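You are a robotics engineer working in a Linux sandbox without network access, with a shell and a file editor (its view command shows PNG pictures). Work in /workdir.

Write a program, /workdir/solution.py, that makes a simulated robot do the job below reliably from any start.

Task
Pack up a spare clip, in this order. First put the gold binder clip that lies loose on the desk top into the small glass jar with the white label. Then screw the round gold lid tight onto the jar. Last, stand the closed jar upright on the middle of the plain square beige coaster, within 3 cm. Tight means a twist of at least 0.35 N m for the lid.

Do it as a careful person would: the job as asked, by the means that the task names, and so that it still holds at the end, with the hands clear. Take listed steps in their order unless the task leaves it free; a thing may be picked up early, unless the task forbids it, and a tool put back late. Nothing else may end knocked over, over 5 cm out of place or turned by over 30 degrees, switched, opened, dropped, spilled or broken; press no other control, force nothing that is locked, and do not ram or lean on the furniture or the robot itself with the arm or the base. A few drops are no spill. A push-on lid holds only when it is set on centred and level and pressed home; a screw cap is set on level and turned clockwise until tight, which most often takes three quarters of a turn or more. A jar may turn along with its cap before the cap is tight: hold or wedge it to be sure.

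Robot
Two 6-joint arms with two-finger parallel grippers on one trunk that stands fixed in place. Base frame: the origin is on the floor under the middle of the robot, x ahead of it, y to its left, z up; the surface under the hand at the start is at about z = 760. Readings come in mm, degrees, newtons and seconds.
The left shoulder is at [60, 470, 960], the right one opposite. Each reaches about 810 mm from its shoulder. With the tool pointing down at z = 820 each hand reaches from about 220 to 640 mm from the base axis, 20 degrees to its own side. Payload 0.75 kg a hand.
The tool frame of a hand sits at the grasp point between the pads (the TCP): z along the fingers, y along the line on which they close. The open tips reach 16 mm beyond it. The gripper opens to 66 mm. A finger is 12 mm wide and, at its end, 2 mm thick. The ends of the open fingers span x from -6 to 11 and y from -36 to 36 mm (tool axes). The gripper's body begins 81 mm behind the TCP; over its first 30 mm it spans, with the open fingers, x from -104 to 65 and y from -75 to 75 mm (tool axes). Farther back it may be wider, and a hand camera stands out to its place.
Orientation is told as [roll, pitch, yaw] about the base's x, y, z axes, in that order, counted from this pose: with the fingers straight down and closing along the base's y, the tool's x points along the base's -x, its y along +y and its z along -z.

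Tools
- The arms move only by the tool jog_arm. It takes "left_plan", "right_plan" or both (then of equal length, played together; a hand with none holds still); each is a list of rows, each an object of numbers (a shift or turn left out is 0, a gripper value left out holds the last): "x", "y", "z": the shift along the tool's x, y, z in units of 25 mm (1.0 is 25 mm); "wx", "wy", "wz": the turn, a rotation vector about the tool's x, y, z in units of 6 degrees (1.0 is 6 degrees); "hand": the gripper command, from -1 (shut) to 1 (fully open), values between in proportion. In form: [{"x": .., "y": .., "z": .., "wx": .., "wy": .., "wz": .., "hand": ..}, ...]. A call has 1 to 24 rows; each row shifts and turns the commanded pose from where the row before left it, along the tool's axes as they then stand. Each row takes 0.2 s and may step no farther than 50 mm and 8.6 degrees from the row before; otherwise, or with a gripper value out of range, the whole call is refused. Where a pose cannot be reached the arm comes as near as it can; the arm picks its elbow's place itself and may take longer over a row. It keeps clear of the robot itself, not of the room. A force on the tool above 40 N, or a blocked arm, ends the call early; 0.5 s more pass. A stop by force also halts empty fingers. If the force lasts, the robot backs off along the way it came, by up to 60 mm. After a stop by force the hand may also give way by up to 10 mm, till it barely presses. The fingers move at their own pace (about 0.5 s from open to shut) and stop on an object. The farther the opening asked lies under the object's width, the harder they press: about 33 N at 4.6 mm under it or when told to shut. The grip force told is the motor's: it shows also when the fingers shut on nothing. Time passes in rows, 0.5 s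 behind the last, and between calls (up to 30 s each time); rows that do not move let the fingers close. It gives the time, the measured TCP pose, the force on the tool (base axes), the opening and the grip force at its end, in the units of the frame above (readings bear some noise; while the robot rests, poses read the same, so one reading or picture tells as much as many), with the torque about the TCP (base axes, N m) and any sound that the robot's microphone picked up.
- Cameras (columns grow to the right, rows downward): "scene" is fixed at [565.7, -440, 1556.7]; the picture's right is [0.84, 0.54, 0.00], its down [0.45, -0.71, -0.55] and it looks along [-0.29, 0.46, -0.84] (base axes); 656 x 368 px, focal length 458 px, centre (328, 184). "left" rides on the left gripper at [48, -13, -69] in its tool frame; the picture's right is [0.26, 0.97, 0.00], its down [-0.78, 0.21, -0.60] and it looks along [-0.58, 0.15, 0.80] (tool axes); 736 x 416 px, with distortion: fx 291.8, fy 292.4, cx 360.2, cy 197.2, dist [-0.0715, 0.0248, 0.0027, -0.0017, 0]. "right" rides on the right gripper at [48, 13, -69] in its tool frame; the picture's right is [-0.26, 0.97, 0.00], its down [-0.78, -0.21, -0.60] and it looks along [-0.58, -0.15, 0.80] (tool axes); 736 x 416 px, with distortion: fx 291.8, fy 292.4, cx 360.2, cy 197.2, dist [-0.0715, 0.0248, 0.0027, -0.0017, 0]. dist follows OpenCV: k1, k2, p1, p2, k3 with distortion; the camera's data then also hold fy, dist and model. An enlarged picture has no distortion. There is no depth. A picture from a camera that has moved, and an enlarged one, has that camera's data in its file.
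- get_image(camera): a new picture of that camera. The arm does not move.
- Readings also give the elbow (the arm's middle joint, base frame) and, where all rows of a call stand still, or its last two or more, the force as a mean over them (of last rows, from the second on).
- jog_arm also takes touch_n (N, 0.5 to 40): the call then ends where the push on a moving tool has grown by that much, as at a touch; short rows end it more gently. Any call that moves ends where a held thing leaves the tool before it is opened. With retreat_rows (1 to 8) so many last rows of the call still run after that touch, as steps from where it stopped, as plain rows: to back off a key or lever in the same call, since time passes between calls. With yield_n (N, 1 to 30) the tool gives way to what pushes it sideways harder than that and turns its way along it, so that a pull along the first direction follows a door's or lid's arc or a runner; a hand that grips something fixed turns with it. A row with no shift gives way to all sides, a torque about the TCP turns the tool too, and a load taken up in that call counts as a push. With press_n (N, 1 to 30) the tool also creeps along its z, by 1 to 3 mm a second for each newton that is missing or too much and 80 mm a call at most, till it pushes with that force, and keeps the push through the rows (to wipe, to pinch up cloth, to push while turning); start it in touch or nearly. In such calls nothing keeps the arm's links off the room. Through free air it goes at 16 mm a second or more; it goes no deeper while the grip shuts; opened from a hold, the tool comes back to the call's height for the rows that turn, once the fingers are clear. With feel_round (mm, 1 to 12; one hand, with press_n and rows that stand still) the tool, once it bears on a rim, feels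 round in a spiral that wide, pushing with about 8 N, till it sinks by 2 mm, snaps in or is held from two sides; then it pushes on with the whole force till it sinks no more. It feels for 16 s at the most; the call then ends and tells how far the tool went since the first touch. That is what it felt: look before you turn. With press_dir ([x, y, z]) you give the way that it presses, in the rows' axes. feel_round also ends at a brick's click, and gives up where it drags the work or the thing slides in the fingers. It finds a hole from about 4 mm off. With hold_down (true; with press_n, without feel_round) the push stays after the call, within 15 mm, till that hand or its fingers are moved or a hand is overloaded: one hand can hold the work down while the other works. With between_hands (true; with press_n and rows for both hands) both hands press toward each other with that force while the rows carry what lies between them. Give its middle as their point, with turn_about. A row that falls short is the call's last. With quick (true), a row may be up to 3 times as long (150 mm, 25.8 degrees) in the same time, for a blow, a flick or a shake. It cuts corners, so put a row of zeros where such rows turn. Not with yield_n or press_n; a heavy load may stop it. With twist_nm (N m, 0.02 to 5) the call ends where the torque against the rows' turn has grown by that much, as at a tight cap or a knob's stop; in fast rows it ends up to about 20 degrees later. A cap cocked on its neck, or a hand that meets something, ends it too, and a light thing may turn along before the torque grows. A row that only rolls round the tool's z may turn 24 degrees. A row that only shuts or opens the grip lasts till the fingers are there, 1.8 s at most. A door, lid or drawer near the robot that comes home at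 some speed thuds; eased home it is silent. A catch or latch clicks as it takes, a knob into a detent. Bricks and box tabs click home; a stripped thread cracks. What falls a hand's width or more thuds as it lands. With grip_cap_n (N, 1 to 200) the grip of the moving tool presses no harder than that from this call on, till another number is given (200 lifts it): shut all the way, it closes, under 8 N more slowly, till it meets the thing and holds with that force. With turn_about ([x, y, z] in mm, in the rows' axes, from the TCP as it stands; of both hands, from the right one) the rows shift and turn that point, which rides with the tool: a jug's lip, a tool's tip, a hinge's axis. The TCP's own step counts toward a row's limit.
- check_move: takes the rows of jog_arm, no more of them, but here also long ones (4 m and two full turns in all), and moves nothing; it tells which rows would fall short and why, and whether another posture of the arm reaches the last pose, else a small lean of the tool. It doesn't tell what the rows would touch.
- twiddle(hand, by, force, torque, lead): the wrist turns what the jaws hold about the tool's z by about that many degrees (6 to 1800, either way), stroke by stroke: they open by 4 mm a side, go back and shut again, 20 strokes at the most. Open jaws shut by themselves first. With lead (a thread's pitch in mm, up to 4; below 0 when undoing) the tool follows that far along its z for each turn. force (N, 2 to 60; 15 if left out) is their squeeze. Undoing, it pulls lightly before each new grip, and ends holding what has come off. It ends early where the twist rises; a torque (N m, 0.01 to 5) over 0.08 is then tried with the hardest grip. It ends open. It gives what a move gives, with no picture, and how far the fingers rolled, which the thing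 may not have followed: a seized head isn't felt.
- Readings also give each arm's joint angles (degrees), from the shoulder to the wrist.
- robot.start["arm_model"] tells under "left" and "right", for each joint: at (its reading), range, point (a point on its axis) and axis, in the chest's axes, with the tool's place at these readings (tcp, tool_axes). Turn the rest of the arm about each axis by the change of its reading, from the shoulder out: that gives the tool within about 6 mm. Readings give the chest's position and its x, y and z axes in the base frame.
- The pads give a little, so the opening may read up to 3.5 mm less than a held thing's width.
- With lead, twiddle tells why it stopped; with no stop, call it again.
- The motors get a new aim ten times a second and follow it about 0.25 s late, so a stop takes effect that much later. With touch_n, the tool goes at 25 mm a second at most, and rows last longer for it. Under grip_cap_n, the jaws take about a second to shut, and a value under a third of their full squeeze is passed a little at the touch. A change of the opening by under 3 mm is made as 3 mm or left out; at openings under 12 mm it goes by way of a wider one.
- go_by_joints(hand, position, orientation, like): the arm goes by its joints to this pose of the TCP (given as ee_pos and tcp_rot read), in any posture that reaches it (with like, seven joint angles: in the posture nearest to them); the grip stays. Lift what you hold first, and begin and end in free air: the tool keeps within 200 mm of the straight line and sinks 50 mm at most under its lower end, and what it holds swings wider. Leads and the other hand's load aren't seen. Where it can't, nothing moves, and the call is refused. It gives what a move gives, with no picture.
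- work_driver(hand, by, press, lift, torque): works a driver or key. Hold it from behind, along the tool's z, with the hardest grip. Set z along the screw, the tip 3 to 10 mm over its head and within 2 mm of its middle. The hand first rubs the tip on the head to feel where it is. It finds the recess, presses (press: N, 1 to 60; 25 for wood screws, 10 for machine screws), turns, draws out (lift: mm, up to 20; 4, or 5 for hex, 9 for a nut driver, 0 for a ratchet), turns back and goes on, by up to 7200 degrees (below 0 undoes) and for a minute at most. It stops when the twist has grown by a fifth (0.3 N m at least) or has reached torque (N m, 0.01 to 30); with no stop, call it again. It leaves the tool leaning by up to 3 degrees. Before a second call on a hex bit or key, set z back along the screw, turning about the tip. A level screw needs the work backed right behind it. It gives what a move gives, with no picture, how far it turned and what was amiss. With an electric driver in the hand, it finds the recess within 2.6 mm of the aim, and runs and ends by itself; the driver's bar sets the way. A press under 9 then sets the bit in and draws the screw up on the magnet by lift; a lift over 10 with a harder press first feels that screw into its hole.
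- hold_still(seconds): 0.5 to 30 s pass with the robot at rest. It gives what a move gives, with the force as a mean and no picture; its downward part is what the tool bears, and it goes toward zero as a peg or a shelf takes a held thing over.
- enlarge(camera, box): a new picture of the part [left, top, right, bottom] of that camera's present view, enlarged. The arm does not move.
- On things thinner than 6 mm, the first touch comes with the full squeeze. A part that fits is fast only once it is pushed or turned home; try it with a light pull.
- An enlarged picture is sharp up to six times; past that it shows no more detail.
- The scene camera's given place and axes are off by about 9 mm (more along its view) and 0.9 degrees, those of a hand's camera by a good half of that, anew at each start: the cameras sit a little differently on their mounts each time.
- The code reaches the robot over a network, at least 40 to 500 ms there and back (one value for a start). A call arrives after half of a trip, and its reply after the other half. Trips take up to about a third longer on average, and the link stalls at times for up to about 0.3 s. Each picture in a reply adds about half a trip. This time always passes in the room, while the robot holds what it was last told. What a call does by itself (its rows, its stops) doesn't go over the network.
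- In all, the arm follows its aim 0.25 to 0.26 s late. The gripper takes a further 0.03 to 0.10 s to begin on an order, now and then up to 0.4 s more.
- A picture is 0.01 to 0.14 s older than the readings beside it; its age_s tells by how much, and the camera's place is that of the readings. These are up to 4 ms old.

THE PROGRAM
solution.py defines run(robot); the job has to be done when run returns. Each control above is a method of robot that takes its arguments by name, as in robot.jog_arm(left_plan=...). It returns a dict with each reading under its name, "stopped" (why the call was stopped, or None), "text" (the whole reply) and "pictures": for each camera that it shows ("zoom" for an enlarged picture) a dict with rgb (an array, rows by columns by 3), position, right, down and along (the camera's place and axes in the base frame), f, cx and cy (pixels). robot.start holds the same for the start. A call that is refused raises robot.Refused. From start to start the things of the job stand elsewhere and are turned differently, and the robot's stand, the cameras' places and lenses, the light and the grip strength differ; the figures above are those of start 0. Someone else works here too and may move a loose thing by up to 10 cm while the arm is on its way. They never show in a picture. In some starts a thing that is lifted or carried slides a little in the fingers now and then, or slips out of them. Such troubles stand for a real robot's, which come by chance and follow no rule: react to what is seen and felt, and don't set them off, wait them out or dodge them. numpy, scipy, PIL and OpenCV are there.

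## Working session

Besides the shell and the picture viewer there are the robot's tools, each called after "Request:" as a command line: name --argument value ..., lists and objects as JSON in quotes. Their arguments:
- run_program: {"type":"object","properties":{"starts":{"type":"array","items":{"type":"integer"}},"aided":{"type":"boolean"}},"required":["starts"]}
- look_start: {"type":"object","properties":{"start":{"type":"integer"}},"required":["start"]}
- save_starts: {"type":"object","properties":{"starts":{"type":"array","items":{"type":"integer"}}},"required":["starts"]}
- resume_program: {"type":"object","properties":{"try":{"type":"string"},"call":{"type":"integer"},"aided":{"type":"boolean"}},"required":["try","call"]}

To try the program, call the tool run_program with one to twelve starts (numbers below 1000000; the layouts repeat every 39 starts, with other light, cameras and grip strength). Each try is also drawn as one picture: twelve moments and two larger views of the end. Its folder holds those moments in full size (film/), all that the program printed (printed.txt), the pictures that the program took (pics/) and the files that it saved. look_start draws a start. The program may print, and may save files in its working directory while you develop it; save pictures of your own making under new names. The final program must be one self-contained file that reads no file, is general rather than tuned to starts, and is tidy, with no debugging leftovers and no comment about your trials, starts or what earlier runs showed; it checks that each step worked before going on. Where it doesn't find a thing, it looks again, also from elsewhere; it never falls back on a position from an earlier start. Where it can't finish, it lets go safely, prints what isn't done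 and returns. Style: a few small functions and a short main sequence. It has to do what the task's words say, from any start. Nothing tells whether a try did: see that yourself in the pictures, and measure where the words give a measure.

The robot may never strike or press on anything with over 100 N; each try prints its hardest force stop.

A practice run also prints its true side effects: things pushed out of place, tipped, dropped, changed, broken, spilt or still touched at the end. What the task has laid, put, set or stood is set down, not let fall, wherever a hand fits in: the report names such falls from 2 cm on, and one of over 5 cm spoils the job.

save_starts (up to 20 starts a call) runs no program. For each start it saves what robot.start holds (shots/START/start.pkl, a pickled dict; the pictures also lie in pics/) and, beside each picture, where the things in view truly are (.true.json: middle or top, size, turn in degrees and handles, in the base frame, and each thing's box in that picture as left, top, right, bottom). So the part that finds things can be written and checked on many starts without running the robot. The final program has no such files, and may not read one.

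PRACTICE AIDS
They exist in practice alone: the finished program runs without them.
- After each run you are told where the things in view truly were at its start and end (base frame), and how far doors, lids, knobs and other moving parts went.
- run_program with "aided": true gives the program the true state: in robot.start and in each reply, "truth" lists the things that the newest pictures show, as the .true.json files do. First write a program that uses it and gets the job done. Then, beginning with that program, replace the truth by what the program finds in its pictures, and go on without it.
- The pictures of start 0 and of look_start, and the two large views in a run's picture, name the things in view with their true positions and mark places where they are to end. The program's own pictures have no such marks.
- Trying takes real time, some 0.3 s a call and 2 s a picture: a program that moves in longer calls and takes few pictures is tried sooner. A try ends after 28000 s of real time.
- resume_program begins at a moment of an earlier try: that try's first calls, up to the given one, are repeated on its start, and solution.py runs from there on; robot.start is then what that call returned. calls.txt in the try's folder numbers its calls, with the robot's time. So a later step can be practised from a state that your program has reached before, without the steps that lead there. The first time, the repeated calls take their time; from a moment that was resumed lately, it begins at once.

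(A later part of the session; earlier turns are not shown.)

```bash
cd /workdir && cat dev/main.py
```

```text
"""Put the binder clip into the jar, screw the lid on and stand the jar on the coaster.

Lengths are in mm, angles in degrees, places in the base frame.
"""
from collections import namedtuple

import cv2
import numpy as np
from scipy import ndimage
from scipy.optimize import least_squares, lsq_linear
from scipy.spatial.transform import Rotation

DESK, DESK_FRONT, DESK_BACK = 760.0, 215.0, 660.0
WORK_SPOT = np.array([350.0, 40.0, DESK])
CLEAR_HEIGHT = 900.0
UP = np.array([0.0, 0.0, 1.0])
TOOL_DOWN = np.diag([-1.0, 1.0, -1.0])

# The things. Heights on the jar are counted from its gold ring, which lies at the foot of its neck.
RING_HEIGHT, RING_RADIUS, RIM, JAR_WIDTH = 73.5, 21.9, 14.5, 56.0
LID_HEIGHT, LID_RADIUS, LID_SEAT = 14.7, 23.4, 4.0
LID_GRIP = (2 * LID_RADIUS - 3, 2 * LID_RADIUS + 2)
CLIP_WIDTH = 25.0
COASTER_SIDE, COASTER_HEIGHT = 90.0, 4.0
TWIST_WANTED, TWIST_ENOUGH = 0.52, 0.42

# The arms; points are in tool axes.
FULL_OPENING = 66.0
PINCH = np.array([2.0, 0.0, 16.0])
TIP_CORNER = np.array([9.3, 0.0, 16.0])
WRIST = np.array([0.0, 0.0, -200.0])
WRIST_REACH = 580.0
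HAND_CORNERS = np.array([PINCH] + [[x, y, -81.0] for x in (-104, 65) for y in (-75, 75)])

RNG = np.random.default_rng(0)


class Trouble(Exception):
    """A step did not work."""


def require(condition, otherwise):
    if not condition:
        raise Trouble(otherwise)


# ---------------------------------------------------------------- geometry

def unit(vector):
    return vector / np.linalg.norm(vector, axis=-1, keepdims=True)


def turn(degrees):
    """Rotation matrix (or matrices) of a rotation vector given in degrees."""
    return Rotation.from_rotvec(np.radians(degrees)).as_matrix()


def turn_vector(matrix):
    return np.degrees(Rotation.from_matrix(matrix).as_rotvec())


def tilt_onto(start, goal):
    """The smallest rotation that takes one direction to another."""
    return Rotation.align_vectors([goal], [start])[0].as_matrix()


def heading(vector):
    return np.degrees(np.arctan2(vector[1], vector[0]))


def level(yaw):
    return turn(UP * yaw)[:, 0]


def fingers_down(yaw):
    return turn(UP * yaw) @ TOOL_DOWN


def apart(one, other):
    """Distance as seen from above."""
    return np.linalg.norm(one[..., :2] - other[..., :2], axis=-1)


def pose_error(pose, goal):
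    """How far a pose is off, in mm or degrees; height counts half."""
    return max(np.linalg.norm((goal[0] - pose[0]) * [1, 1, 0.5]), np.linalg.norm(turn_vector(goal[1] @ pose[1].T)) - 0.5)


def at_height(place, z):
    return np.array([place[0], place[1], z], float)


def circle(radius, z=0.0, count=48):
    phi = np.linspace(0, 2 * np.pi, count, endpoint=False)
    return np.column_stack([radius * np.cos(phi), radius * np.sin(phi), np.full(count, z)])


def prism(profile, width):
    return np.array([[x, side * width / 2, z] for x, z in profile for side in (-1, 1)])


LID_SHAPE = np.vstack([circle(LID_RADIUS), circle(LID_RADIUS, LID_HEIGHT - 1), circle(LID_RADIUS - 1, LID_HEIGHT)])
# The clip's body is a wedge; its origin lies on the desk under the wedge, and its wire handles point along x.
CLIP_SHAPE = prism([(-8, 7.2), (-8, 8.8), (6, 15.6), (6, 0.4)], CLIP_WIDTH)
HANDLES_SHAPE = prism([(9, 0), (9, 16), (22, 16), (22, 0)], 14)
CLIP_BOX = prism([(-8, 0), (-8, 16), (22, 16), (22, 0)], CLIP_WIDTH)


# ---------------------------------------------------------------- pictures

def ramp(values, low, high):
    return np.clip((values - low) / (high - low), 0, 1).astype(np.float32)


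def blur(image, sigma):
    return cv2.GaussianBlur(image.astype(np.float32), (0, 0), sigma)


class View:
    """An undistorted picture with the place and axes of its camera."""

    def __init__(self, picture):
        self.rgb = picture["rgb"]
        self.place = np.array(picture["position"], float)
        self.axes = np.column_stack([picture[key] for key in ("right", "down", "along")])
        self.focal = picture["f"]
        self.centre = np.array([picture["cx"], picture["cy"]]) - 0.5

    def pixel(self, points):
        local = (points - self.place) @ self.axes
        return self.centre + self.focal * local[..., :2] / np.maximum(local[..., 2:], 1.0)

    def scale(self, point):
        """Pixels per mm at that point."""
        return self.focal / max((point - self.place) @ self.axes[:, 2], 1.0)

    def sight_axes(self, point):
        """Two directions across the line of sight to a point, and the one along it."""
        return tilt_onto(self.axes[:, 2], point - self.place) @ self.axes

    def outline(self, points, margin=0.0):
        """Mask of a convex solid, widened by so many mm."""
        mask = np.zeros(self.rgb.shape[:2], np.uint8)
        corners = np.clip(self.pixel(points) * 16, -1e5, 1e5).astype(np.int32)
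        cv2.fillConvexPoly(mask, cv2.convexHull(corners), 1, shift=4)
        return cv2.distanceTransform(1 - mask, cv2.DIST_L2, 3) <= margin * self.scale(points[0])

    def flattened(self, image, corner, size, yaw=0.0):
        """An image of this view laid onto a level square, at one pixel a mm; its columns run along the yaw."""
        lens = np.array([[self.focal, 0, self.centre[0]], [0, self.focal, self.centre[1]], [0, 0, 1]])
        warp = lens @ self.axes.T @ np.column_stack([level(yaw), level(yaw + 90), corner - self.place])
        return cv2.warpPerspective(image, warp, (size, size), flags=cv2.INTER_LINEAR | cv2.WARP_INVERSE_MAP,
                                   borderMode=cv2.BORDER_REPLICATE)

    def light(self):
        return np.log(blur(self.rgb.mean(axis=2), 0.8) + 5)

    def colours(self, faint=0.25, full=0.55):
        """Two maps from 0 to 1: gold (warmer than the desk but not red, or mirroring a lamp) and black (the robot)."""
        rgb = blur(self.rgb, 0.8)
        (red, green, blue), light = np.moveaxis(rgb, 2, 0), rgb.mean(axis=2)
        lit = light > 0.5 * np.percentile(light, 80)
        usual = np.median(light[lit])
        warmth = np.log((red + 0.05 * usual) / (blue + 0.05 * usual))
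        yellowish = ramp((green - blue) / np.maximum(red - blue, 1), 0.15, 0.28)
        coloured = ramp(warmth - np.median(warmth[lit]), faint, full) * yellowish
        glinting = ramp(light / usual, 1.35, 1.55) * ramp(red, 205, 225)
        return np.maximum(coloured, glinting), ramp(rgb.max(axis=2) / usual, 0.3, 0.18)


# ---------------------------------------------------------------- finding things roughly

def band(inner, outer):
    radius = np.hypot(*np.mgrid[-40:41, -40:41])
    inside = (inner <= radius) & (radius <= outer)
    return inside / inside.sum()


def gold_pattern(kernel, faint, full):
    """A scorer for gold that is spread round a point like the kernel."""
    def scores(view, middle, radius):
        corner = middle - [radius, radius, 0]
        plan = view.flattened(view.colours(faint, full)[0], corner, 2 * radius)
        yield cv2.filter2D(plan, -1, kernel), corner, 0.0
    return scores


def square_pattern(bare):
    """A scorer for a light square of the coaster's size: plain and whole if bare, else with one side hidden."""
    def scores(view, middle, radius):
        light = view.light()
        for yaw in range(0, 90, 4):
            corner = middle - radius * (level(yaw) + level(yaw + 90))
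            plan, sides, marks = view.flattened(light, corner, 2 * radius, yaw), [], 0
            for axis in (0, 1):
                step = np.roll(plan, -2, axis) - np.roll(plan, 2, axis)
                edge = ndimage.uniform_filter1d(np.clip(step / 0.08, -1, 1), 75, 1 - axis)
                for way in (1, -1):
                    near = ndimage.maximum_filter1d(way * edge, 9, axis) + 0.3 * way * edge
                    sides.append(np.roll(near / 1.3, way * int(COASTER_SIDE / 2), axis))
                marks += cv2.blur(ramp(np.abs(step), 0.06, 0.2), (66, 66))
            sides = np.sort(sides, axis=0)
            yield (sides[0] - 6 * marks if bare else 0.2 * sides[0] + 0.8 * sides[1]), corner, yaw
    return scores


Thing = namedtuple("Thing", "name height pattern least")
CLIP = Thing("clip", 8.0, gold_pattern(band(0, 7) - 2.5 * band(20, 26), 0.4, 1.1), 0.5)
LID = Thing("lid", 11.0, gold_pattern(band(0, 19) - 2 * band(34, 40), 0.9, 1.7), 0.5)
OPEN_JAR = Thing("jar", RING_HEIGHT, gold_pattern(band(20, 24) - 0.7 * (band(26, 29) + band(14, 17)), 0.15, 0.7), 0.3)
CLOSED_JAR = LID._replace(name="closed jar", height=RING_HEIGHT + LID_SEAT + LID.height)
COASTER = Thing("coaster", COASTER_HEIGHT, square_pattern(bare=True), 0.45)
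COVERED_COASTER = COASTER._replace(pattern=square_pattern(bare=False))


def scan(view, thing, around, radius):
    """Score and place of the best match for a thing within so many mm of a point."""
    found = [(0.0, around)]
    for scores, corner, yaw in thing.pattern(view, at_height(around, DESK + thing.height), radius + 50):
        peaks = (scores == cv2.dilate(scores, np.ones((25, 25)))) & (scores > 0.1)
        for row, column in np.argwhere(peaks):
            place = corner + column * level(yaw) + row * level(yaw + 90)
            pixel = view.pixel(place)
            in_view = np.all(pixel > 8) and np.all(pixel < np.array(view.rgb.shape[1::-1]) - 8)
            if in_view and DESK_FRONT - 20 < place[0] < DESK_BACK and apart(place, around) < radius:
                found.append((float(scores[row, column]), place))
    return max(found, key=lambda match: match[0])


# ---------------------------------------------------------------- measuring things closely

def climb(score, spread, rounds, count):
    """The offsets with the best score, within three times their spread, by a random search that narrows in."""
    spread = np.array(spread, float)
    mean, scatter = 0 * spread, np.diag(spread ** 2)
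    for _ in range(rounds):
        tries = RNG.multivariate_normal(mean, scatter, count).clip(-3 * spread, 3 * spread)
        best = tries[np.argsort(-score(tries))[:count // 6]]
        scatter = 0.3 * scatter + 0.7 * (best - mean).T @ (best - mean) / len(best)
        mean = best.mean(axis=0)
    return mean


def ring_scores(view, gold, centres, axes):
    """How much of a thin gold band shows where the jar's ring would lie, for each pose."""
    spokes = circle(1.0) @ np.swapaxes(axes, -1, -2)
    points = centres[:, None] + RING_RADIUS * spokes
    across = unit(np.cross(np.cross(axes[..., None, :, 2], spokes), points - view.place))
    across *= np.sign((across * spokes).sum(axis=-1, keepdims=True))
    pixels = (np.moveaxis(view.pixel(points + step * across), -1, 0)[::-1] for step in (-2.2, -0.8, 0.8, 2.2))
    inside, inner, outer, outside = (ndimage.map_coordinates(gold, at, order=1) for at in pixels)
    return (np.minimum(inner, outer) - 0.7 * outside - 0.3 * inside).clip(0).mean(axis=1)


def fit_ring(view, guess, across, along, tilt, hidden=None):
    """Centre, axis and score of the jar's ring.

    It may be off the guess by so many mm across and along the line of sight, and lean by about the tilt.
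    """
    gold = view.colours(full=1.0)[0]
    if hidden is not None:
        gold[view.outline(hidden, 1)] = 0
    sight, scale = view.sight_axes(guess), view.scale(guess)
    steps = np.arange(-across, across + 0.1, 1.2)
    grid = guess + np.stack(np.meshgrid(steps, steps, np.linspace(-along, along, 5)), -1).reshape(-1, 3) @ sight.T
    centre = grid[np.argmax(ring_scores(view, blur(gold, 0.6 * scale), grid, np.eye(3)))]
    sharp = blur(gold, 0.35 * scale)

    def pose(offsets):
        return centre + offsets[:, :3] @ sight.T, turn(offsets[:, 3:])

    found = climb(lambda tries: ring_scores(view, sharp, *pose(tries)), [1, 1, along / 4, tilt, tilt, 0], 24, 300)
    centres, axes = pose(found[None])
    return centres[0], axes[0][:, 2], ring_scores(view, gold, centres, axes)[0]


def gold_cover(view):
    """A function that sums, inside a convex solid's outline, +1 for gold, 0 for black and -1 for the rest."""
    gold, black = view.colours()
    running = np.cumsum(2 * gold - 1 + black * (1 - gold), axis=1, dtype=float)
    height, width = gold.shape

    def cover(points):
        hull = cv2.convexHull(view.pixel(points).astype(np.float32))[:, 0]
        hull = np.roll(hull, -np.argmin(hull[:, 1]), axis=0)
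        low = np.argmax(hull[:, 1])
        rows = np.arange(max(np.ceil(hull[0, 1]), 0), min(hull[low, 1], height - 1))
        ends = []
        for side in (hull[:low + 1], np.vstack([hull[:1], hull[:low - 1:-1]])):
            columns = np.clip(np.interp(rows, side[:, 1], side[:, 0]) - 0.5, 0, width - 1)
            ends.append(ndimage.map_coordinates(running, [rows, columns], order=1))
        return np.sum(ends[0] - ends[1])

    return cover


def fit_solid(view, shape, place, axes, spread):
    """Place, axes and match (1 is perfect) of a gold solid near a guess.

    The spread tells how far off the guess may be: across and along the line of sight, and about the solid's axes.
    """
    cover, sight, middle = gold_cover(view), view.sight_axes(place), shape.mean(axis=0)

    def pose(offsets):
        turned = axes @ turn(offsets[3:])
        return place + sight @ offsets[:3] + (axes - turned) @ middle, turned

    def corners(offsets):
        origin, turned = pose(offsets)
        return origin + shape @ turned.T

    found = climb(lambda tries: np.array([cover(corners(one)) for one in tries]), spread, 20, 96)
    gold, black = view.colours()
    inside = view.outline(corners(found))
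    around = view.outline(corners(found), 3) & ~inside
    share = gold[inside].sum() / max(np.maximum(1 - black, gold)[inside].sum(), 0.5 * inside.sum(), 1)
    return *pose(found), share - gold[around].sum() / max(around.sum(), 1)


def fit_clip(view, guess):
    """Place, axes and match of the clip lying near a guess; its wire handles tell which way it points."""
    light = view.light()
    wires = np.abs(light - blur(light, 1.5 * view.scale(guess))) > 0.12

    def merit(fit):
        place, axes, match = fit
        handles = view.outline(place + HANDLES_SHAPE @ axes.T) & ~view.outline(place + CLIP_SHAPE @ axes.T, 2)
        return match + wires[handles].sum() / max(handles.sum(), 1)

    return max((fit_solid(view, CLIP_SHAPE, guess, turn(UP * yaw), [5, 5, 4, 0, 0, 25]) for yaw in range(0, 360, 60)),
               key=merit)


def tip_corners(view, opening):
    """For each finger: where its tip's sharp corner belongs, and the pixel at which it shows."""
    light = blur(view.rgb.max(axis=2), 1.0)
    dark = ndimage.binary_opening(light < 0.4 * np.percentile(light, 70), np.ones((3, 3)))
    pixels = np.argwhere(dark)[:, ::-1]
    corners, shown = [], []
    for side in (-1, 1):
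        corner = view.tcp + view.tool @ (TIP_CORNER + [0, side * opening / 2, 0])
        expected = view.pixel(corner)
        outward = view.pixel(corner + view.tool @ [1, -0.7 * side, 0]) - expected
        near = pixels[np.linalg.norm(pixels - expected, axis=1) < 15 * view.scale(corner)]
        require(len(near), "the fingertips do not show")
        corners.append(corner)
< truncated lines 348-608 >
...            return place
        raise Trouble(f"the {thing.name} is not to be seen")

    def expect(self, thing, place):
        self.seen[thing] = at_height(place, DESK + thing.height)
        self.leads[thing] = [self.seen[thing]]

    def place(self, thing):
        return self.seen[thing] if thing in self.seen else self.locate(thing)


# ---------------------------------------------------------------- close looks

def measure_ring(hand, guess, across, along, tilt, least):
    """The centre of the jar's ring, seen from where the hand is. The ring is level, so it tells the tool's lean."""
    view = hand.look(guess, RING_RADIUS + 8 + across)
    centre, axis, score = fit_ring(view, guess, across, along, tilt)
    righting = tilt_onto(axis, UP)
    require(score > least and (righting @ hand.lean)[2, 2] > 0.98, "the jar is not where it was")
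    hand.leans[hand.posture] = righting @ hand.lean
    return view.tcp + righting @ (centre - view.tcp)


def sight_ring(hand, ring, axes, posture="down"):
    """The centre of the jar's ring, from two looks from above with these tool axes."""
    away = unit(UP + level(heading(axes[:, 0] - axes[:, 2])) * 0.4)
    hand.travel(ring + 85 * away, axes, 8, posture)
    ring = measure_ring(hand, ring, 26, 14, 3, least=0.5)
    hand.move(ring + 56 * away, axes, within=3)
    return measure_ring(hand, ring, 8, 6, 2, least=0.5)


def sight_jar(desk, hand):
    """The centre of the jar's ring, seen with the fingers down."""
    ring = desk.locate(OPEN_JAR, hand)
    return sight_ring(hand, ring, hand.reaching(fingers_down(hand.outward(ring)), [ring + 70 * UP]))


def sight_lid(hand, foot, axes, distances):
    """The middle of the lid's lower edge, from looks with these tool axes at these distances."""
    for distance in distances:
        hand.move(foot - axes @ [2, 0, distance], axes, within=distance / 14)
        spread = distance / 12
        foot, _, match = fit_solid(hand.look(foot, 30 + 2 * spread), LID_SHAPE, foot, np.eye(3), [spread] * 3 + [0] * 3)
        require(match > 0.7, "the lid is not where it was")
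    return foot


def sight_held(hand, shape, place, axes, spread):
    """Place and axes, in the tool's frame, of a gold solid in the fingers, given where it should be."""
    tcp, tool = hand.pose()
    view = hand.look(tcp + tool @ place, np.abs(shape).max() + 12)
    place, axes, match = fit_solid(view, shape, view.tcp + view.tool @ place, view.tool @ axes, spread)
    require(match > 0.6, "what the hand took is not in its fingers as it should be")
    return (place - view.tcp) @ view.tool, view.tool.T @ axes


def bring_to_mouth(hand, ring, gold, solid, held, tool, gaps, posture="down"):
    """Bring a held thing over the middle of the jar's mouth, and lower it to each of these gaps above the rim.

    `gold` and `solid` are the corners of its gold part and of all of it, `held` is its place and axes in the tool's
    frame. Gives the centre of the ring, and the thing's place in the tool's frame.
    """
    place, axes = held

    def goal(gap):
        corners = (place + solid @ axes.T) @ tool.T
        return at_height(ring - corners.mean(axis=0), ring[2] + RIM + gap - corners[:, 2].min())

    hand.travel(goal(30), tool, 3, posture)
    place, axes = sight_held(hand, gold, place, axes, [2, 2, 1, 0, 0, 0])
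    view = hand.look(ring, 38)
    ring, _, score = fit_ring(view, ring, 6, 0, 0, hidden=view.tcp + (place + gold @ axes.T) @ view.tool.T)
    require(score > 0.2, "the jar is not where it was")
    for gap in gaps:
        hand.move(goal(gap), tool, within=1.5, pace=8)
    return ring, place


def clip_shows_in_jar(hand, ring, yaw):
    """Look straight down into the jar: a gold patch of the clip's size has to show on its bottom."""
    axes = fingers_down(yaw) @ turn([0, 50, 0])
    hand.move(ring + 140 * UP - axes @ (hand.mount + hand.mount_error), axes, within=4)
    view = hand.look(ring, 45)
    ring, _, score = fit_ring(view, ring, 20, 10, 2)
    area = view.colours()[0][view.outline(ring + circle(RING_RADIUS - 4))].sum() / view.scale(ring - 62 * UP) ** 2
    return score > 0.4 and 100 < area < 650


# ---------------------------------------------------------------- the steps

def carry_jar(desk, hand, goal):
    """Take the jar by its top and stand it, carried low, with its foot at the goal."""
    top = desk.locate(desk.jar, hand)
    end = goal + UP * desk.jar.height
    axes = hand.reaching(fingers_down(hand.outward((top + end) / 2)), [top + 45 * UP, end + 45 * UP])
    if desk.jar is OPEN_JAR:
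        point = sight_ring(hand, top, axes) + 4 * UP
    else:
        hand.travel(top - axes @ [0, 0, 80], axes)
        point = sight_lid(hand, top - LID.height * UP, axes, (85, 48)) + 2 * UP
    hand.take(point, axes, (38, 50))
    tcp, tool = hand.pose()
    end_tcp = tcp + at_height(goal - point, goal[2] - DESK)
    hand.move(tcp + 26 * UP, within=5, pace=10)
    hand.move(end_tcp + 24 * UP, tool, within=4, pace=15)
    hand.move(end_tcp + 6 * UP, tool, within=2, pace=8)
    hand.stride(end_tcp - 4 * UP, tool, pace=4)
    desk.expect(desk.jar, end)
    hand.release()


def make_room(desk, reaches, others):
    """See to it that the jar stands within these reaches of the hands, and off the others: (place, distance)."""
    jar = desk.place(desk.jar)
    carrier = desk.nearest(jar)

    def margin(spots):
        return np.min([reach - apart(spots, hand.shoulder) for hand, reach in reaches.items()]
                      + [apart(spots, place) - room for place, room in others], axis=0)

    if margin(jar) < 0 or jar[0] < DESK_FRONT + 40:
        spots = np.mgrid[280:480:5, -200:200:5, DESK:DESK + 1].reshape(3, -1).T
        merit = np.minimum(np.minimum(margin(spots), 660 - apart(spots, carrier.shoulder)), 20)
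        carry_jar(desk, carrier, spots[np.argmax(merit - 0.02 * apart(spots, WORK_SPOT))])


def sight_clip(desk, hand=None):
    """Place and axes of the clip, seen from well above."""
    place = desk.locate(CLIP, hand) - CLIP.height * UP
    hand = hand or desk.nearest(place)
    hand.face(place, [-10, 0, 140], within=8)
    place, axes, match = fit_clip(hand.look(place, 40), place)
    require(match > 0.55, "the clip is not where it was")
    return place, axes


def clip_grasp(hand, place, axes):
    """Tool axes that close across the clip's width, pitched so that it can be stood on end afterwards."""
    outward = hand.outward(place)
    return fingers_down(outward + (heading(axes[:, 0]) - outward + 90) % 180 - 90) @ turn([0, -20, 0])


def pick_clip(desk, hand):
    """Take the clip by the two sides of its body; gives its place and axes in the tool's frame."""
    place, axes = sight_clip(desk, hand)
    hand.grip(46)
    tool = hand.reaching(clip_grasp(hand, place, axes), [place])
    hand.travel(place - 135 * tool[:, 2], tool)
    for distance in (85, 48):
        hand.move(place + 4 * UP - tool @ [2, 0, distance], tool, within=3)
        place, axes, match = fit_solid(hand.look(place, 32), CLIP_SHAPE, place, axes, [distance / 14] * 2 + [3, 0, 0, 5])
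        require(match > 0.6, "the clip is not where it was")
        tool = hand.reaching(clip_grasp(hand, place, axes), [place])
    pinch = place + axes @ [4, 0, 5 + 14 * abs(tool[2, 1])] - 2 * tool[:, 0]
    hand.take(pinch, tool, (CLIP_WIDTH - 4, CLIP_WIDTH + 3))
    tcp, tool = hand.pose()
    axes = tilt_onto(axes[:, 1], tool[:, 1] * np.sign(tool[:, 1] @ axes[:, 1])) @ axes
    hand.move(tcp + 20 * UP, pace=10)
    return sight_held(hand, CLIP_SHAPE, (place - tcp) @ tool, tool.T @ axes, [2, 2, 1, 0, 0, 0])


def on_end(axes, yaw):
    """Tool axes at about this yaw that stand the clip, held with these axes, on the end away from the hand."""
    tool = fingers_down(yaw) @ turn([0, 70, 0])
    return tilt_onto(tool @ axes[:, 0] * -np.sign(axes[0, 0]), -UP) @ tool


def put_clip_in_jar(desk):
    """The jar's mouth is too narrow for the clip to pass flat, so it goes in end first."""
    place, axes = sight_clip(desk)
    hand = min(desk.hands, key=lambda one: max(np.linalg.norm(place + clip_grasp(one, place, axes) @ (WRIST - PINCH)
                                                              - one.shoulder), WRIST_REACH - 15))
    grasp = hand.reaching(clip_grasp(hand, place, axes), [place])
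    make_room(desk, {hand: 660}, [(place - 70 * grasp[:, 2], 110), (desk.place(LID), 70), (desk.place(COASTER), 95)])
    ring = sight_jar(desk, hand)
    yaw = hand.outward(ring) - hand.outer * 135
    ring = sight_ring(hand, ring, on_end(grasp.T @ axes, yaw), "tipped")
    held = pick_clip(desk, hand)
    ring, _ = bring_to_mouth(hand, ring, CLIP_SHAPE, CLIP_BOX, held, on_end(held[1], yaw), (8, -4), "tipped")
    hand.taken_from = None
    hand.grip(CLIP_WIDTH + 14)
    hand.move(hand.pose()[0] + 35 * UP, pace=12)
    hand.grip(FULL_OPENING)
    require(clip_shows_in_jar(hand, ring, yaw), "the clip does not show in the jar")


def hold_jar(hand, ring):
    """Grip the jar's body from the side, so flat that the hand's bracket stays out of the other hand's way."""
    yaw = hand.outward(ring)
    ahead = level(yaw)
    axes = turn(np.cross(ahead, UP) * 77) @ fingers_down(yaw)
    hand.travel(ring - 100 * ahead + 60 * UP, axes, 8, "side")
    for back, down, slack in ((85, 0, (32, 0, 0.7)), (54, 10, (12, 10, 2)), (38, 14, (6, 4, 1.5))):
        hand.move(ring - back * ahead - down * UP, axes, within=3, pace=15)
        ring = measure_ring(hand, ring, *slack, least=0.2)
    hand.move(ring - 19 * UP - axes @ [2, 0, 8], axes, within=2, pace=8)
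    require(abs(hand.grip(0) - JAR_WIDTH) < 4, "the hand missed the jar")


def seat_lid(hand, lid, ring, yaw):
    """Take the lid off the desk and, with the hand at this yaw, set it over the jar's neck."""
    outward = hand.outward(lid)
    axes, swivel = hand.reaching(fingers_down(outward), [lid]), turn(UP * (yaw - outward))
    ring = sight_ring(hand, ring, swivel @ axes)
    foot = lid - LID.height * UP
    hand.travel(foot - axes @ [2, 0, 135], axes)
    foot = sight_lid(hand, foot, axes, (135, 75, 42))
    hand.take(foot + 4 * UP, axes, LID_GRIP)
    tcp, tool = hand.pose()
    held = (foot - tcp) @ tool, tool.T
    ring, place = bring_to_mouth(hand, ring, LID_SHAPE, LID_SHAPE, held, swivel @ tool, (7,))
    start = hand.pose()
    for _ in range(3):
        hand.jog([{}] * 8, press_n=5, feel_round=6, press_dir=(-UP @ hand.pose()[1]).tolist())
        tcp, tool = hand.pose()
        foot = tcp + tool @ place
        require(hand.read("width") > LID_RADIUS, "the lid slipped out of the fingers")
        if foot[2] - ring[2] < RIM - 4:
            hand.release()
            return foot
        hand.move(tcp + 10 * UP, pace=8)
        hand.move(*start, within=1.5, pace=8)
    raise Trouble("the lid does not go over the neck")


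def twist(hand):
    """The clockwise torque of the wrist, as a mean at rest."""
    hand.jog([{}] * 4)
    return -hand.read("torque") @ hand.lean.T @ hand.pose()[1][:, 2]


def tighten(hand, friction):
    """Turn on in small steps up to the wanted twist; gives the most that the lid took."""
    best = 0.0
    for _ in range(16):
        hand.jog([{"wz": 0.25}])
        best = max(best, twist(hand) - friction)
        if best > TWIST_WANTED:
            break
    return best


def regrip(hand, yaw):
    """Let go of the lid, turn back to this yaw and take hold again."""
    hand.grip(60)
    back = (yaw - heading(-hand.pose()[1][:, 0]) + 90) % 360 - 90
    hand.jog([{"wz": -back / 36}] * 6)
    require(LID_GRIP[0] < hand.grip(0) < LID_GRIP[1], "the fingers lost the lid")


def screw_lid(hand, foot, yaw):
    """Turn the lid clockwise, in quarter turns from this yaw, until it holds the wanted twist."""
    axes = fingers_down(yaw)
    hand.travel(foot - axes @ [2, 0, 75], axes)
    foot = sight_lid(hand, foot, axes, (75, 48))
    hand.take(foot + 3 * UP, axes, LID_GRIP)
    hand.taken_from = None
    idle = []
    for _ in range(9):
        resisted = hand.jog([{"wz": 1}] * 15, press_n=4, twist_nm=0.3)
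        if not resisted:
            idle.append(twist(hand))
        regrip(hand, yaw)
        if resisted:
            if tighten(hand, np.median(idle) if idle else 0.15) > TWIST_ENOUGH:
                return
            regrip(hand, yaw)
    raise Trouble("the lid does not get tight")


def close_jar(desk):
    """The right hand holds the jar; the left works the lid, at yaws where the two hands do not meet."""
    left, right = desk.hands
    lidless = desk.jar is OPEN_JAR
    others = [(desk.place(COASTER), 95)] + ([(desk.place(LID), 105)] if lidless else [])
    make_room(desk, {left: 555, right: 660}, others)
    lid = desk.locate(LID, left) if lidless else None
    ring = sight_jar(desk, right) if lidless else at_height(desk.locate(CLOSED_JAR, right), DESK + RING_HEIGHT)
    hold_jar(right, ring)
    foot, holder_yaw = ring + LID_SEAT * UP, right.outward(ring)
    if lidless:
        foot = seat_lid(left, lid, ring, holder_yaw - 135)
        desk.jar = CLOSED_JAR
    desk.expect(CLOSED_JAR, foot)
    screw_lid(left, foot, min(holder_yaw + 40, left.outward(ring) + 160))
    left.release()
    left.park()
    right.release()


def stand_jar_on_coaster(desk):
    hand = desk.nearest(desk.place(COASTER))
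    make_room(desk, {hand: 680}, [])
    coaster = desk.locate(COASTER, hand)
    for _ in range(3):
        carry_jar(desk, hand, coaster)
        top = desk.locate(CLOSED_JAR, hand)
        view = hand.look(top - 50 * UP, 125)
        foot, _, match = fit_solid(view, LID_SHAPE, top - LID.height * UP, np.eye(3), [4, 4, 6, 0, 0, 0])
        require(match > 0.7 and foot[2] > DESK + 55, "the jar does not stand upright")
        score, coaster = scan(view, COVERED_COASTER, foot, 85)
        require(score > COASTER.least, "the coaster is not under the jar")
        if apart(foot, coaster) < 15:
            return
    raise Trouble("the jar is not on the coaster's middle")


def prepare(desk):
    for hand in desk.hands:
        hand.calibrate()


def attempt(desk, step, refused):
    """Try a step a few times, letting go safely after each failure; tells whether it worked."""
    for _ in range(5):
        try:
            step(desk)
            return True
        except (Trouble, refused) as trouble:
            print(f"Retreating: {trouble}")
            clear_hands(desk, refused)
            desk.seen.clear()
    return False


def clear_hands(desk, refused):
    for hand in desk.hands:
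        for action in (hand.put_back, hand.release, hand.park):
            try:
                action()
            except (Trouble, refused) as trouble:
                print(f"While retreating: {trouble}")


def run(robot):
    desk = Desk(robot)
    steps = [prepare, put_clip_in_jar, close_jar, stand_jar_on_coaster]
    while steps and attempt(desk, steps[0], robot.Refused):
        steps.pop(0)
    clear_hands(desk, robot.Refused)
    print("Not done: " + ", ".join(step.__name__.replace("_", " ") for step in steps) if steps else "Done.")
```

```bash
cd /workdir && cat dev/harness.py dev/solution_harness.py dev/tr.sh dev/sm.py dev/ed.py dev/lv.py
```

```text
"""Runs dev/main.py with logging."""
import sys, time, pickle, functools, traceback, numpy as np
sys.path.insert(0,'/workdir/dev')
import main as M
np.set_printoptions(suppress=True,linewidth=250,precision=1)
F=None; depth=0; N=[0]; TR={}; PIC=[0]
def fmt(x):
    if isinstance(x,M.Thing): return x.name
    if isinstance(x,M.Hand): return x.side[0].upper()
    if isinstance(x,M.View): return f'v{getattr(x,"n","")}'
    if isinstance(x,M.Desk): return ''
    if isinstance(x,np.ndarray):
        if x.shape==(3,3): return 'R'+str(M.turn_vector(x if x[2,2]>0.5 else x@M.TOOL_DOWN))
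        if x.shape==(3,) and abs(np.linalg.norm(x)-1)<1e-3: return 'n'+str(np.degrees(x[:2]))
        return str(x) if x.size<7 else '..'
    if isinstance(x,(float,np.floating)): return f'{x:.2f}'
    if isinstance(x,(tuple,list)): return '('+' '.join(map(fmt,x))+')'
    if isinstance(x,dict): return '{'+' '.join(f'{fmt(a)}:{fmt(b)}' for a,b in x.items())+'}'
    return str(x)
def note(*a): print(' '*depth+' '.join(map(fmt,a)),file=F,flush=True)
def wrap(owner,name,enter=False,args=True):
    f=getattr(owner,name)
    @functools.wraps(f)
    def g(*a,**k):
        global depth
        if enter: note('>',name,*a); depth+=1
        try: r=f(*a,**k)
        except M.Trouble as t:
            if not getattr(t,'told',0): note('!!! TROUBLE',name,t); t.told=1
            raise
        finally:
            if enter: depth-=1
        if not enter: note(name,*([x for x in a if isinstance(x,(M.View,M.Thing,M.Hand))] if args else []),'->',r)
        elif r is not None: note('<',name,r)
        if name=='calibrate': note('mount',a[0].mount_error)
        if name=='survey':
            for t,l in a[0].leads.items(): note('leads',t,l)
        if name=='measure_ring': note('lean',a[0].lean)
        return r
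    setattr(owner,name,g)
class Proxy:
    def __init__(s,robot): s._r=robot; s.start=robot.start; s.Refused=robot.Refused
    def __getattr__(s,name):
        def call(**k):
            r=getattr(s._r,name)(**k); N[0]+=1
            if 'time' in r:
                h='left' if 'left_plan' in k or k.get('hand')=='left' else 'right'; rows=k.get(h+'_plan',[])
                o={a:b for a,b in k.items() if not a.endswith('plan')}
                if rows and 'hand' in rows[0]: o['hand']=rows[0]['hand']
                for x in('position','orientation','like','press_dir'): o.pop(x,None)
                extra=[l.replace('; the commanded pose is now the measured one','').replace(' hand)',')')[:110] for l in r['text'].split('\n') if not l.startswith(('left','right','chest','time','stopped:'))]
                note(f'#{N[0]}',r['time'],h[0],len(rows),o or '',*[np.array(r[h+x]) for x in('_ee_pos','_tcp_rot','_contact_force')],str(r[h+'_torque']),'w',str(r[h+'_width']),str(r[h+'_finger_force']),*extra)
            for t in r.get('truth') or []:
                if t['name'] in('binder clip','clip jar','lid','chipboard blank'):
                    v=(t['centre'],t['yaw'],t['tilt'])
                    if TR.get(t['name'])!=v: TR[t['name']]=v; note('TRUE',t['name'],str([int(x) for x in v[0]]),int(v[1]),v[2])
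            return r
        return call
def install():
    look=M.Hand.look
    def look2(s,*a):
        v=look(s,*a); v.n=N[0]
        import cv2, os; os.makedirs('v',exist_ok=True); cv2.imwrite(f'v/{v.n:03d}.png',v.rgb[...,::-1]); pickle.dump({k:x for k,x in v.__dict__.items() if k!='rgb'}|{'args':a},open(f'v/{v.n:03d}.pkl','wb'))
        return v
    M.Hand.look=look2
    for n in 'scan fit_ring fit_solid fit_clip twist'.split(): wrap(M,n)
    skip='pose_error lsq_linear run attempt require unit turn turn_vector tilt_onto heading level fingers_down apart at_height circle prism ramp blur band gold_pattern square_pattern climb ring_scores gold_cover tip_corners clear_height clip_grasp on_end scan fit_ring fit_solid fit_clip twist namedtuple least_squares'.split()
    for n,f in list(vars(M).items()):
        if type(f).__name__=='function' and n not in skip and f.__module__=='main': wrap(M,n,True)
    for n in 'calibrate take release put_back'.split(): wrap(M.Hand,n,True)
    for n in 'survey locate'.split(): wrap(M.Desk,n,True)
def run(robot):
    global F
    F=open('trace.txt','w'); install(); t=time.time()
    import shutil; shutil.copy('/workdir/dev/main.py','main_copy.py')
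    try: M.run(Proxy(robot))
    except Exception: note(traceback.format_exc()); raise
    note('real',time.time()-t)
import sys; sys.path.insert(0,'/workdir/dev')
from harness import run
#!/bin/bash
# usage: tr.sh run [from-pattern] [lines] [c]   (c: with calls)
f=$(ls -d /workdir/runs/$1)/trace.txt
if [ -n "$4" ]; then cat $f; else grep -v '^ *#' $f; fi | grep -v '^ *scan' | grep -Ev '^ *(> (measure_ring|sight_held|release|put_back|locate)|< (measure_ring|sight_held))' | awk -v p="${2:-.}" '$0~p{f=1} f' | sed -E 's/([^ ]) +/\1 /g; s/\[ /[/g; s/\. /. /g' | cut -c1-190 | head -${3:-100}
"""short summary of runs: troubles, retries, key values"""
import sys,glob,re
for pat in sys.argv[1:]:
  for d in sorted(glob.glob(f'/workdir/runs/{pat}')):
    L=open(d+'/trace.txt').read().split('\n'); out=[]
    sq=lambda l: re.sub(r'\s+',' ',l).replace('[ ','[').strip()
    print('==',d.split('/')[-1],L[-2] if len(L)>1 else '')
    for i,l in enumerate(L):
        if 'TROUBLE' in l or 'Error' in l: print('  ',i+1,sq(l)[12:130],'<<',sq(L[i-1])[:120])
    T=[sq(l) for l in L]
    print('   twists',' '.join(t.split()[-1] for t in T if t.startswith('twist'))[:200],'| feel',[re.search(r'touch: (\[.*?\])',t).group(1) for t in T if 'first touch:' in t],'| carries',sum(t.startswith('> carry_jar') for t in T))
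import re,sys
P='/workdir/dev/main.py'
class Ed:
    def __init__(s): s.t=open(P).read()
    def rep(s,a,b):
        assert s.t.count(a)==1,(s.t.count(a),a); s.t=s.t.replace(a,b)
    def fn(s,name,new):
        """replace a function or method (up to the next def/class/section at the same or lower indent)"""
        m=re.search(r'^( *)def '+name+r'\(',s.t,re.M); assert m,name
        ind=len(m.group(1)); e=re.compile(r'\n+(?=^ {0,%d}\S)'%ind,re.M).search(s.t,s.t.index(':\n',m.start()))
        end=e.start() if e else len(s.t.rstrip('\n'))
        if new.strip(): s.t=s.t[:m.start()]+new.strip('\n')+s.t[end:]
        else: s.t=s.t[:m.start()]+s.t[e.end():]
    def save(s): compile(s.t,P,'exec'); open(P,'w').write(s.t)
import sys; sys.path.insert(0,'/workdir/dev')
import pickle, glob
from main import *
np.set_printoptions(suppress=True,linewidth=200,precision=1)
def lv(run,n):
    d=glob.glob(f'/workdir/runs/{run}')[0]; v=View.__new__(View); v.__dict__.update(pickle.load(open(f'{d}/v/{n:03d}.pkl','rb'))); v.rgb=cv2.imread(f'{d}/v/{n:03d}.png')[...,::-1].copy(); return v
def draw(v,*pts,gamma=0.7,img=None):
    im=(255*(v.rgb[...,::-1]/255.)**gamma).astype(np.uint8).copy() if img is None else cv2.cvtColor((img*255).astype(np.uint8),cv2.COLOR_GRAY2BGR)
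    for P,c in zip(pts,[(255,0,0),(0,0,255),(0,255,0)]):
        for p in v.pixel(P): cv2.circle(im,tuple(int(x) for x in np.clip(p,-1e4,1e4)),2,c,-1)
    return im
def sheet(ims,cols,w=400,out='/workdir/view/a.png'):
    ims=[cv2.resize(i,(w,int(w*416/736)),interpolation=cv2.INTER_AREA) for i in ims]
    while len(ims)%cols: ims.append(ims[0]*0)
    cv2.imwrite(out,np.vstack([np.hstack(ims[i:i+cols]) for i in range(0,len(ims),cols)]))
def ringpts(c,a): return c+circle(RING_RADIUS)@tilt_onto(UP,a).T
```

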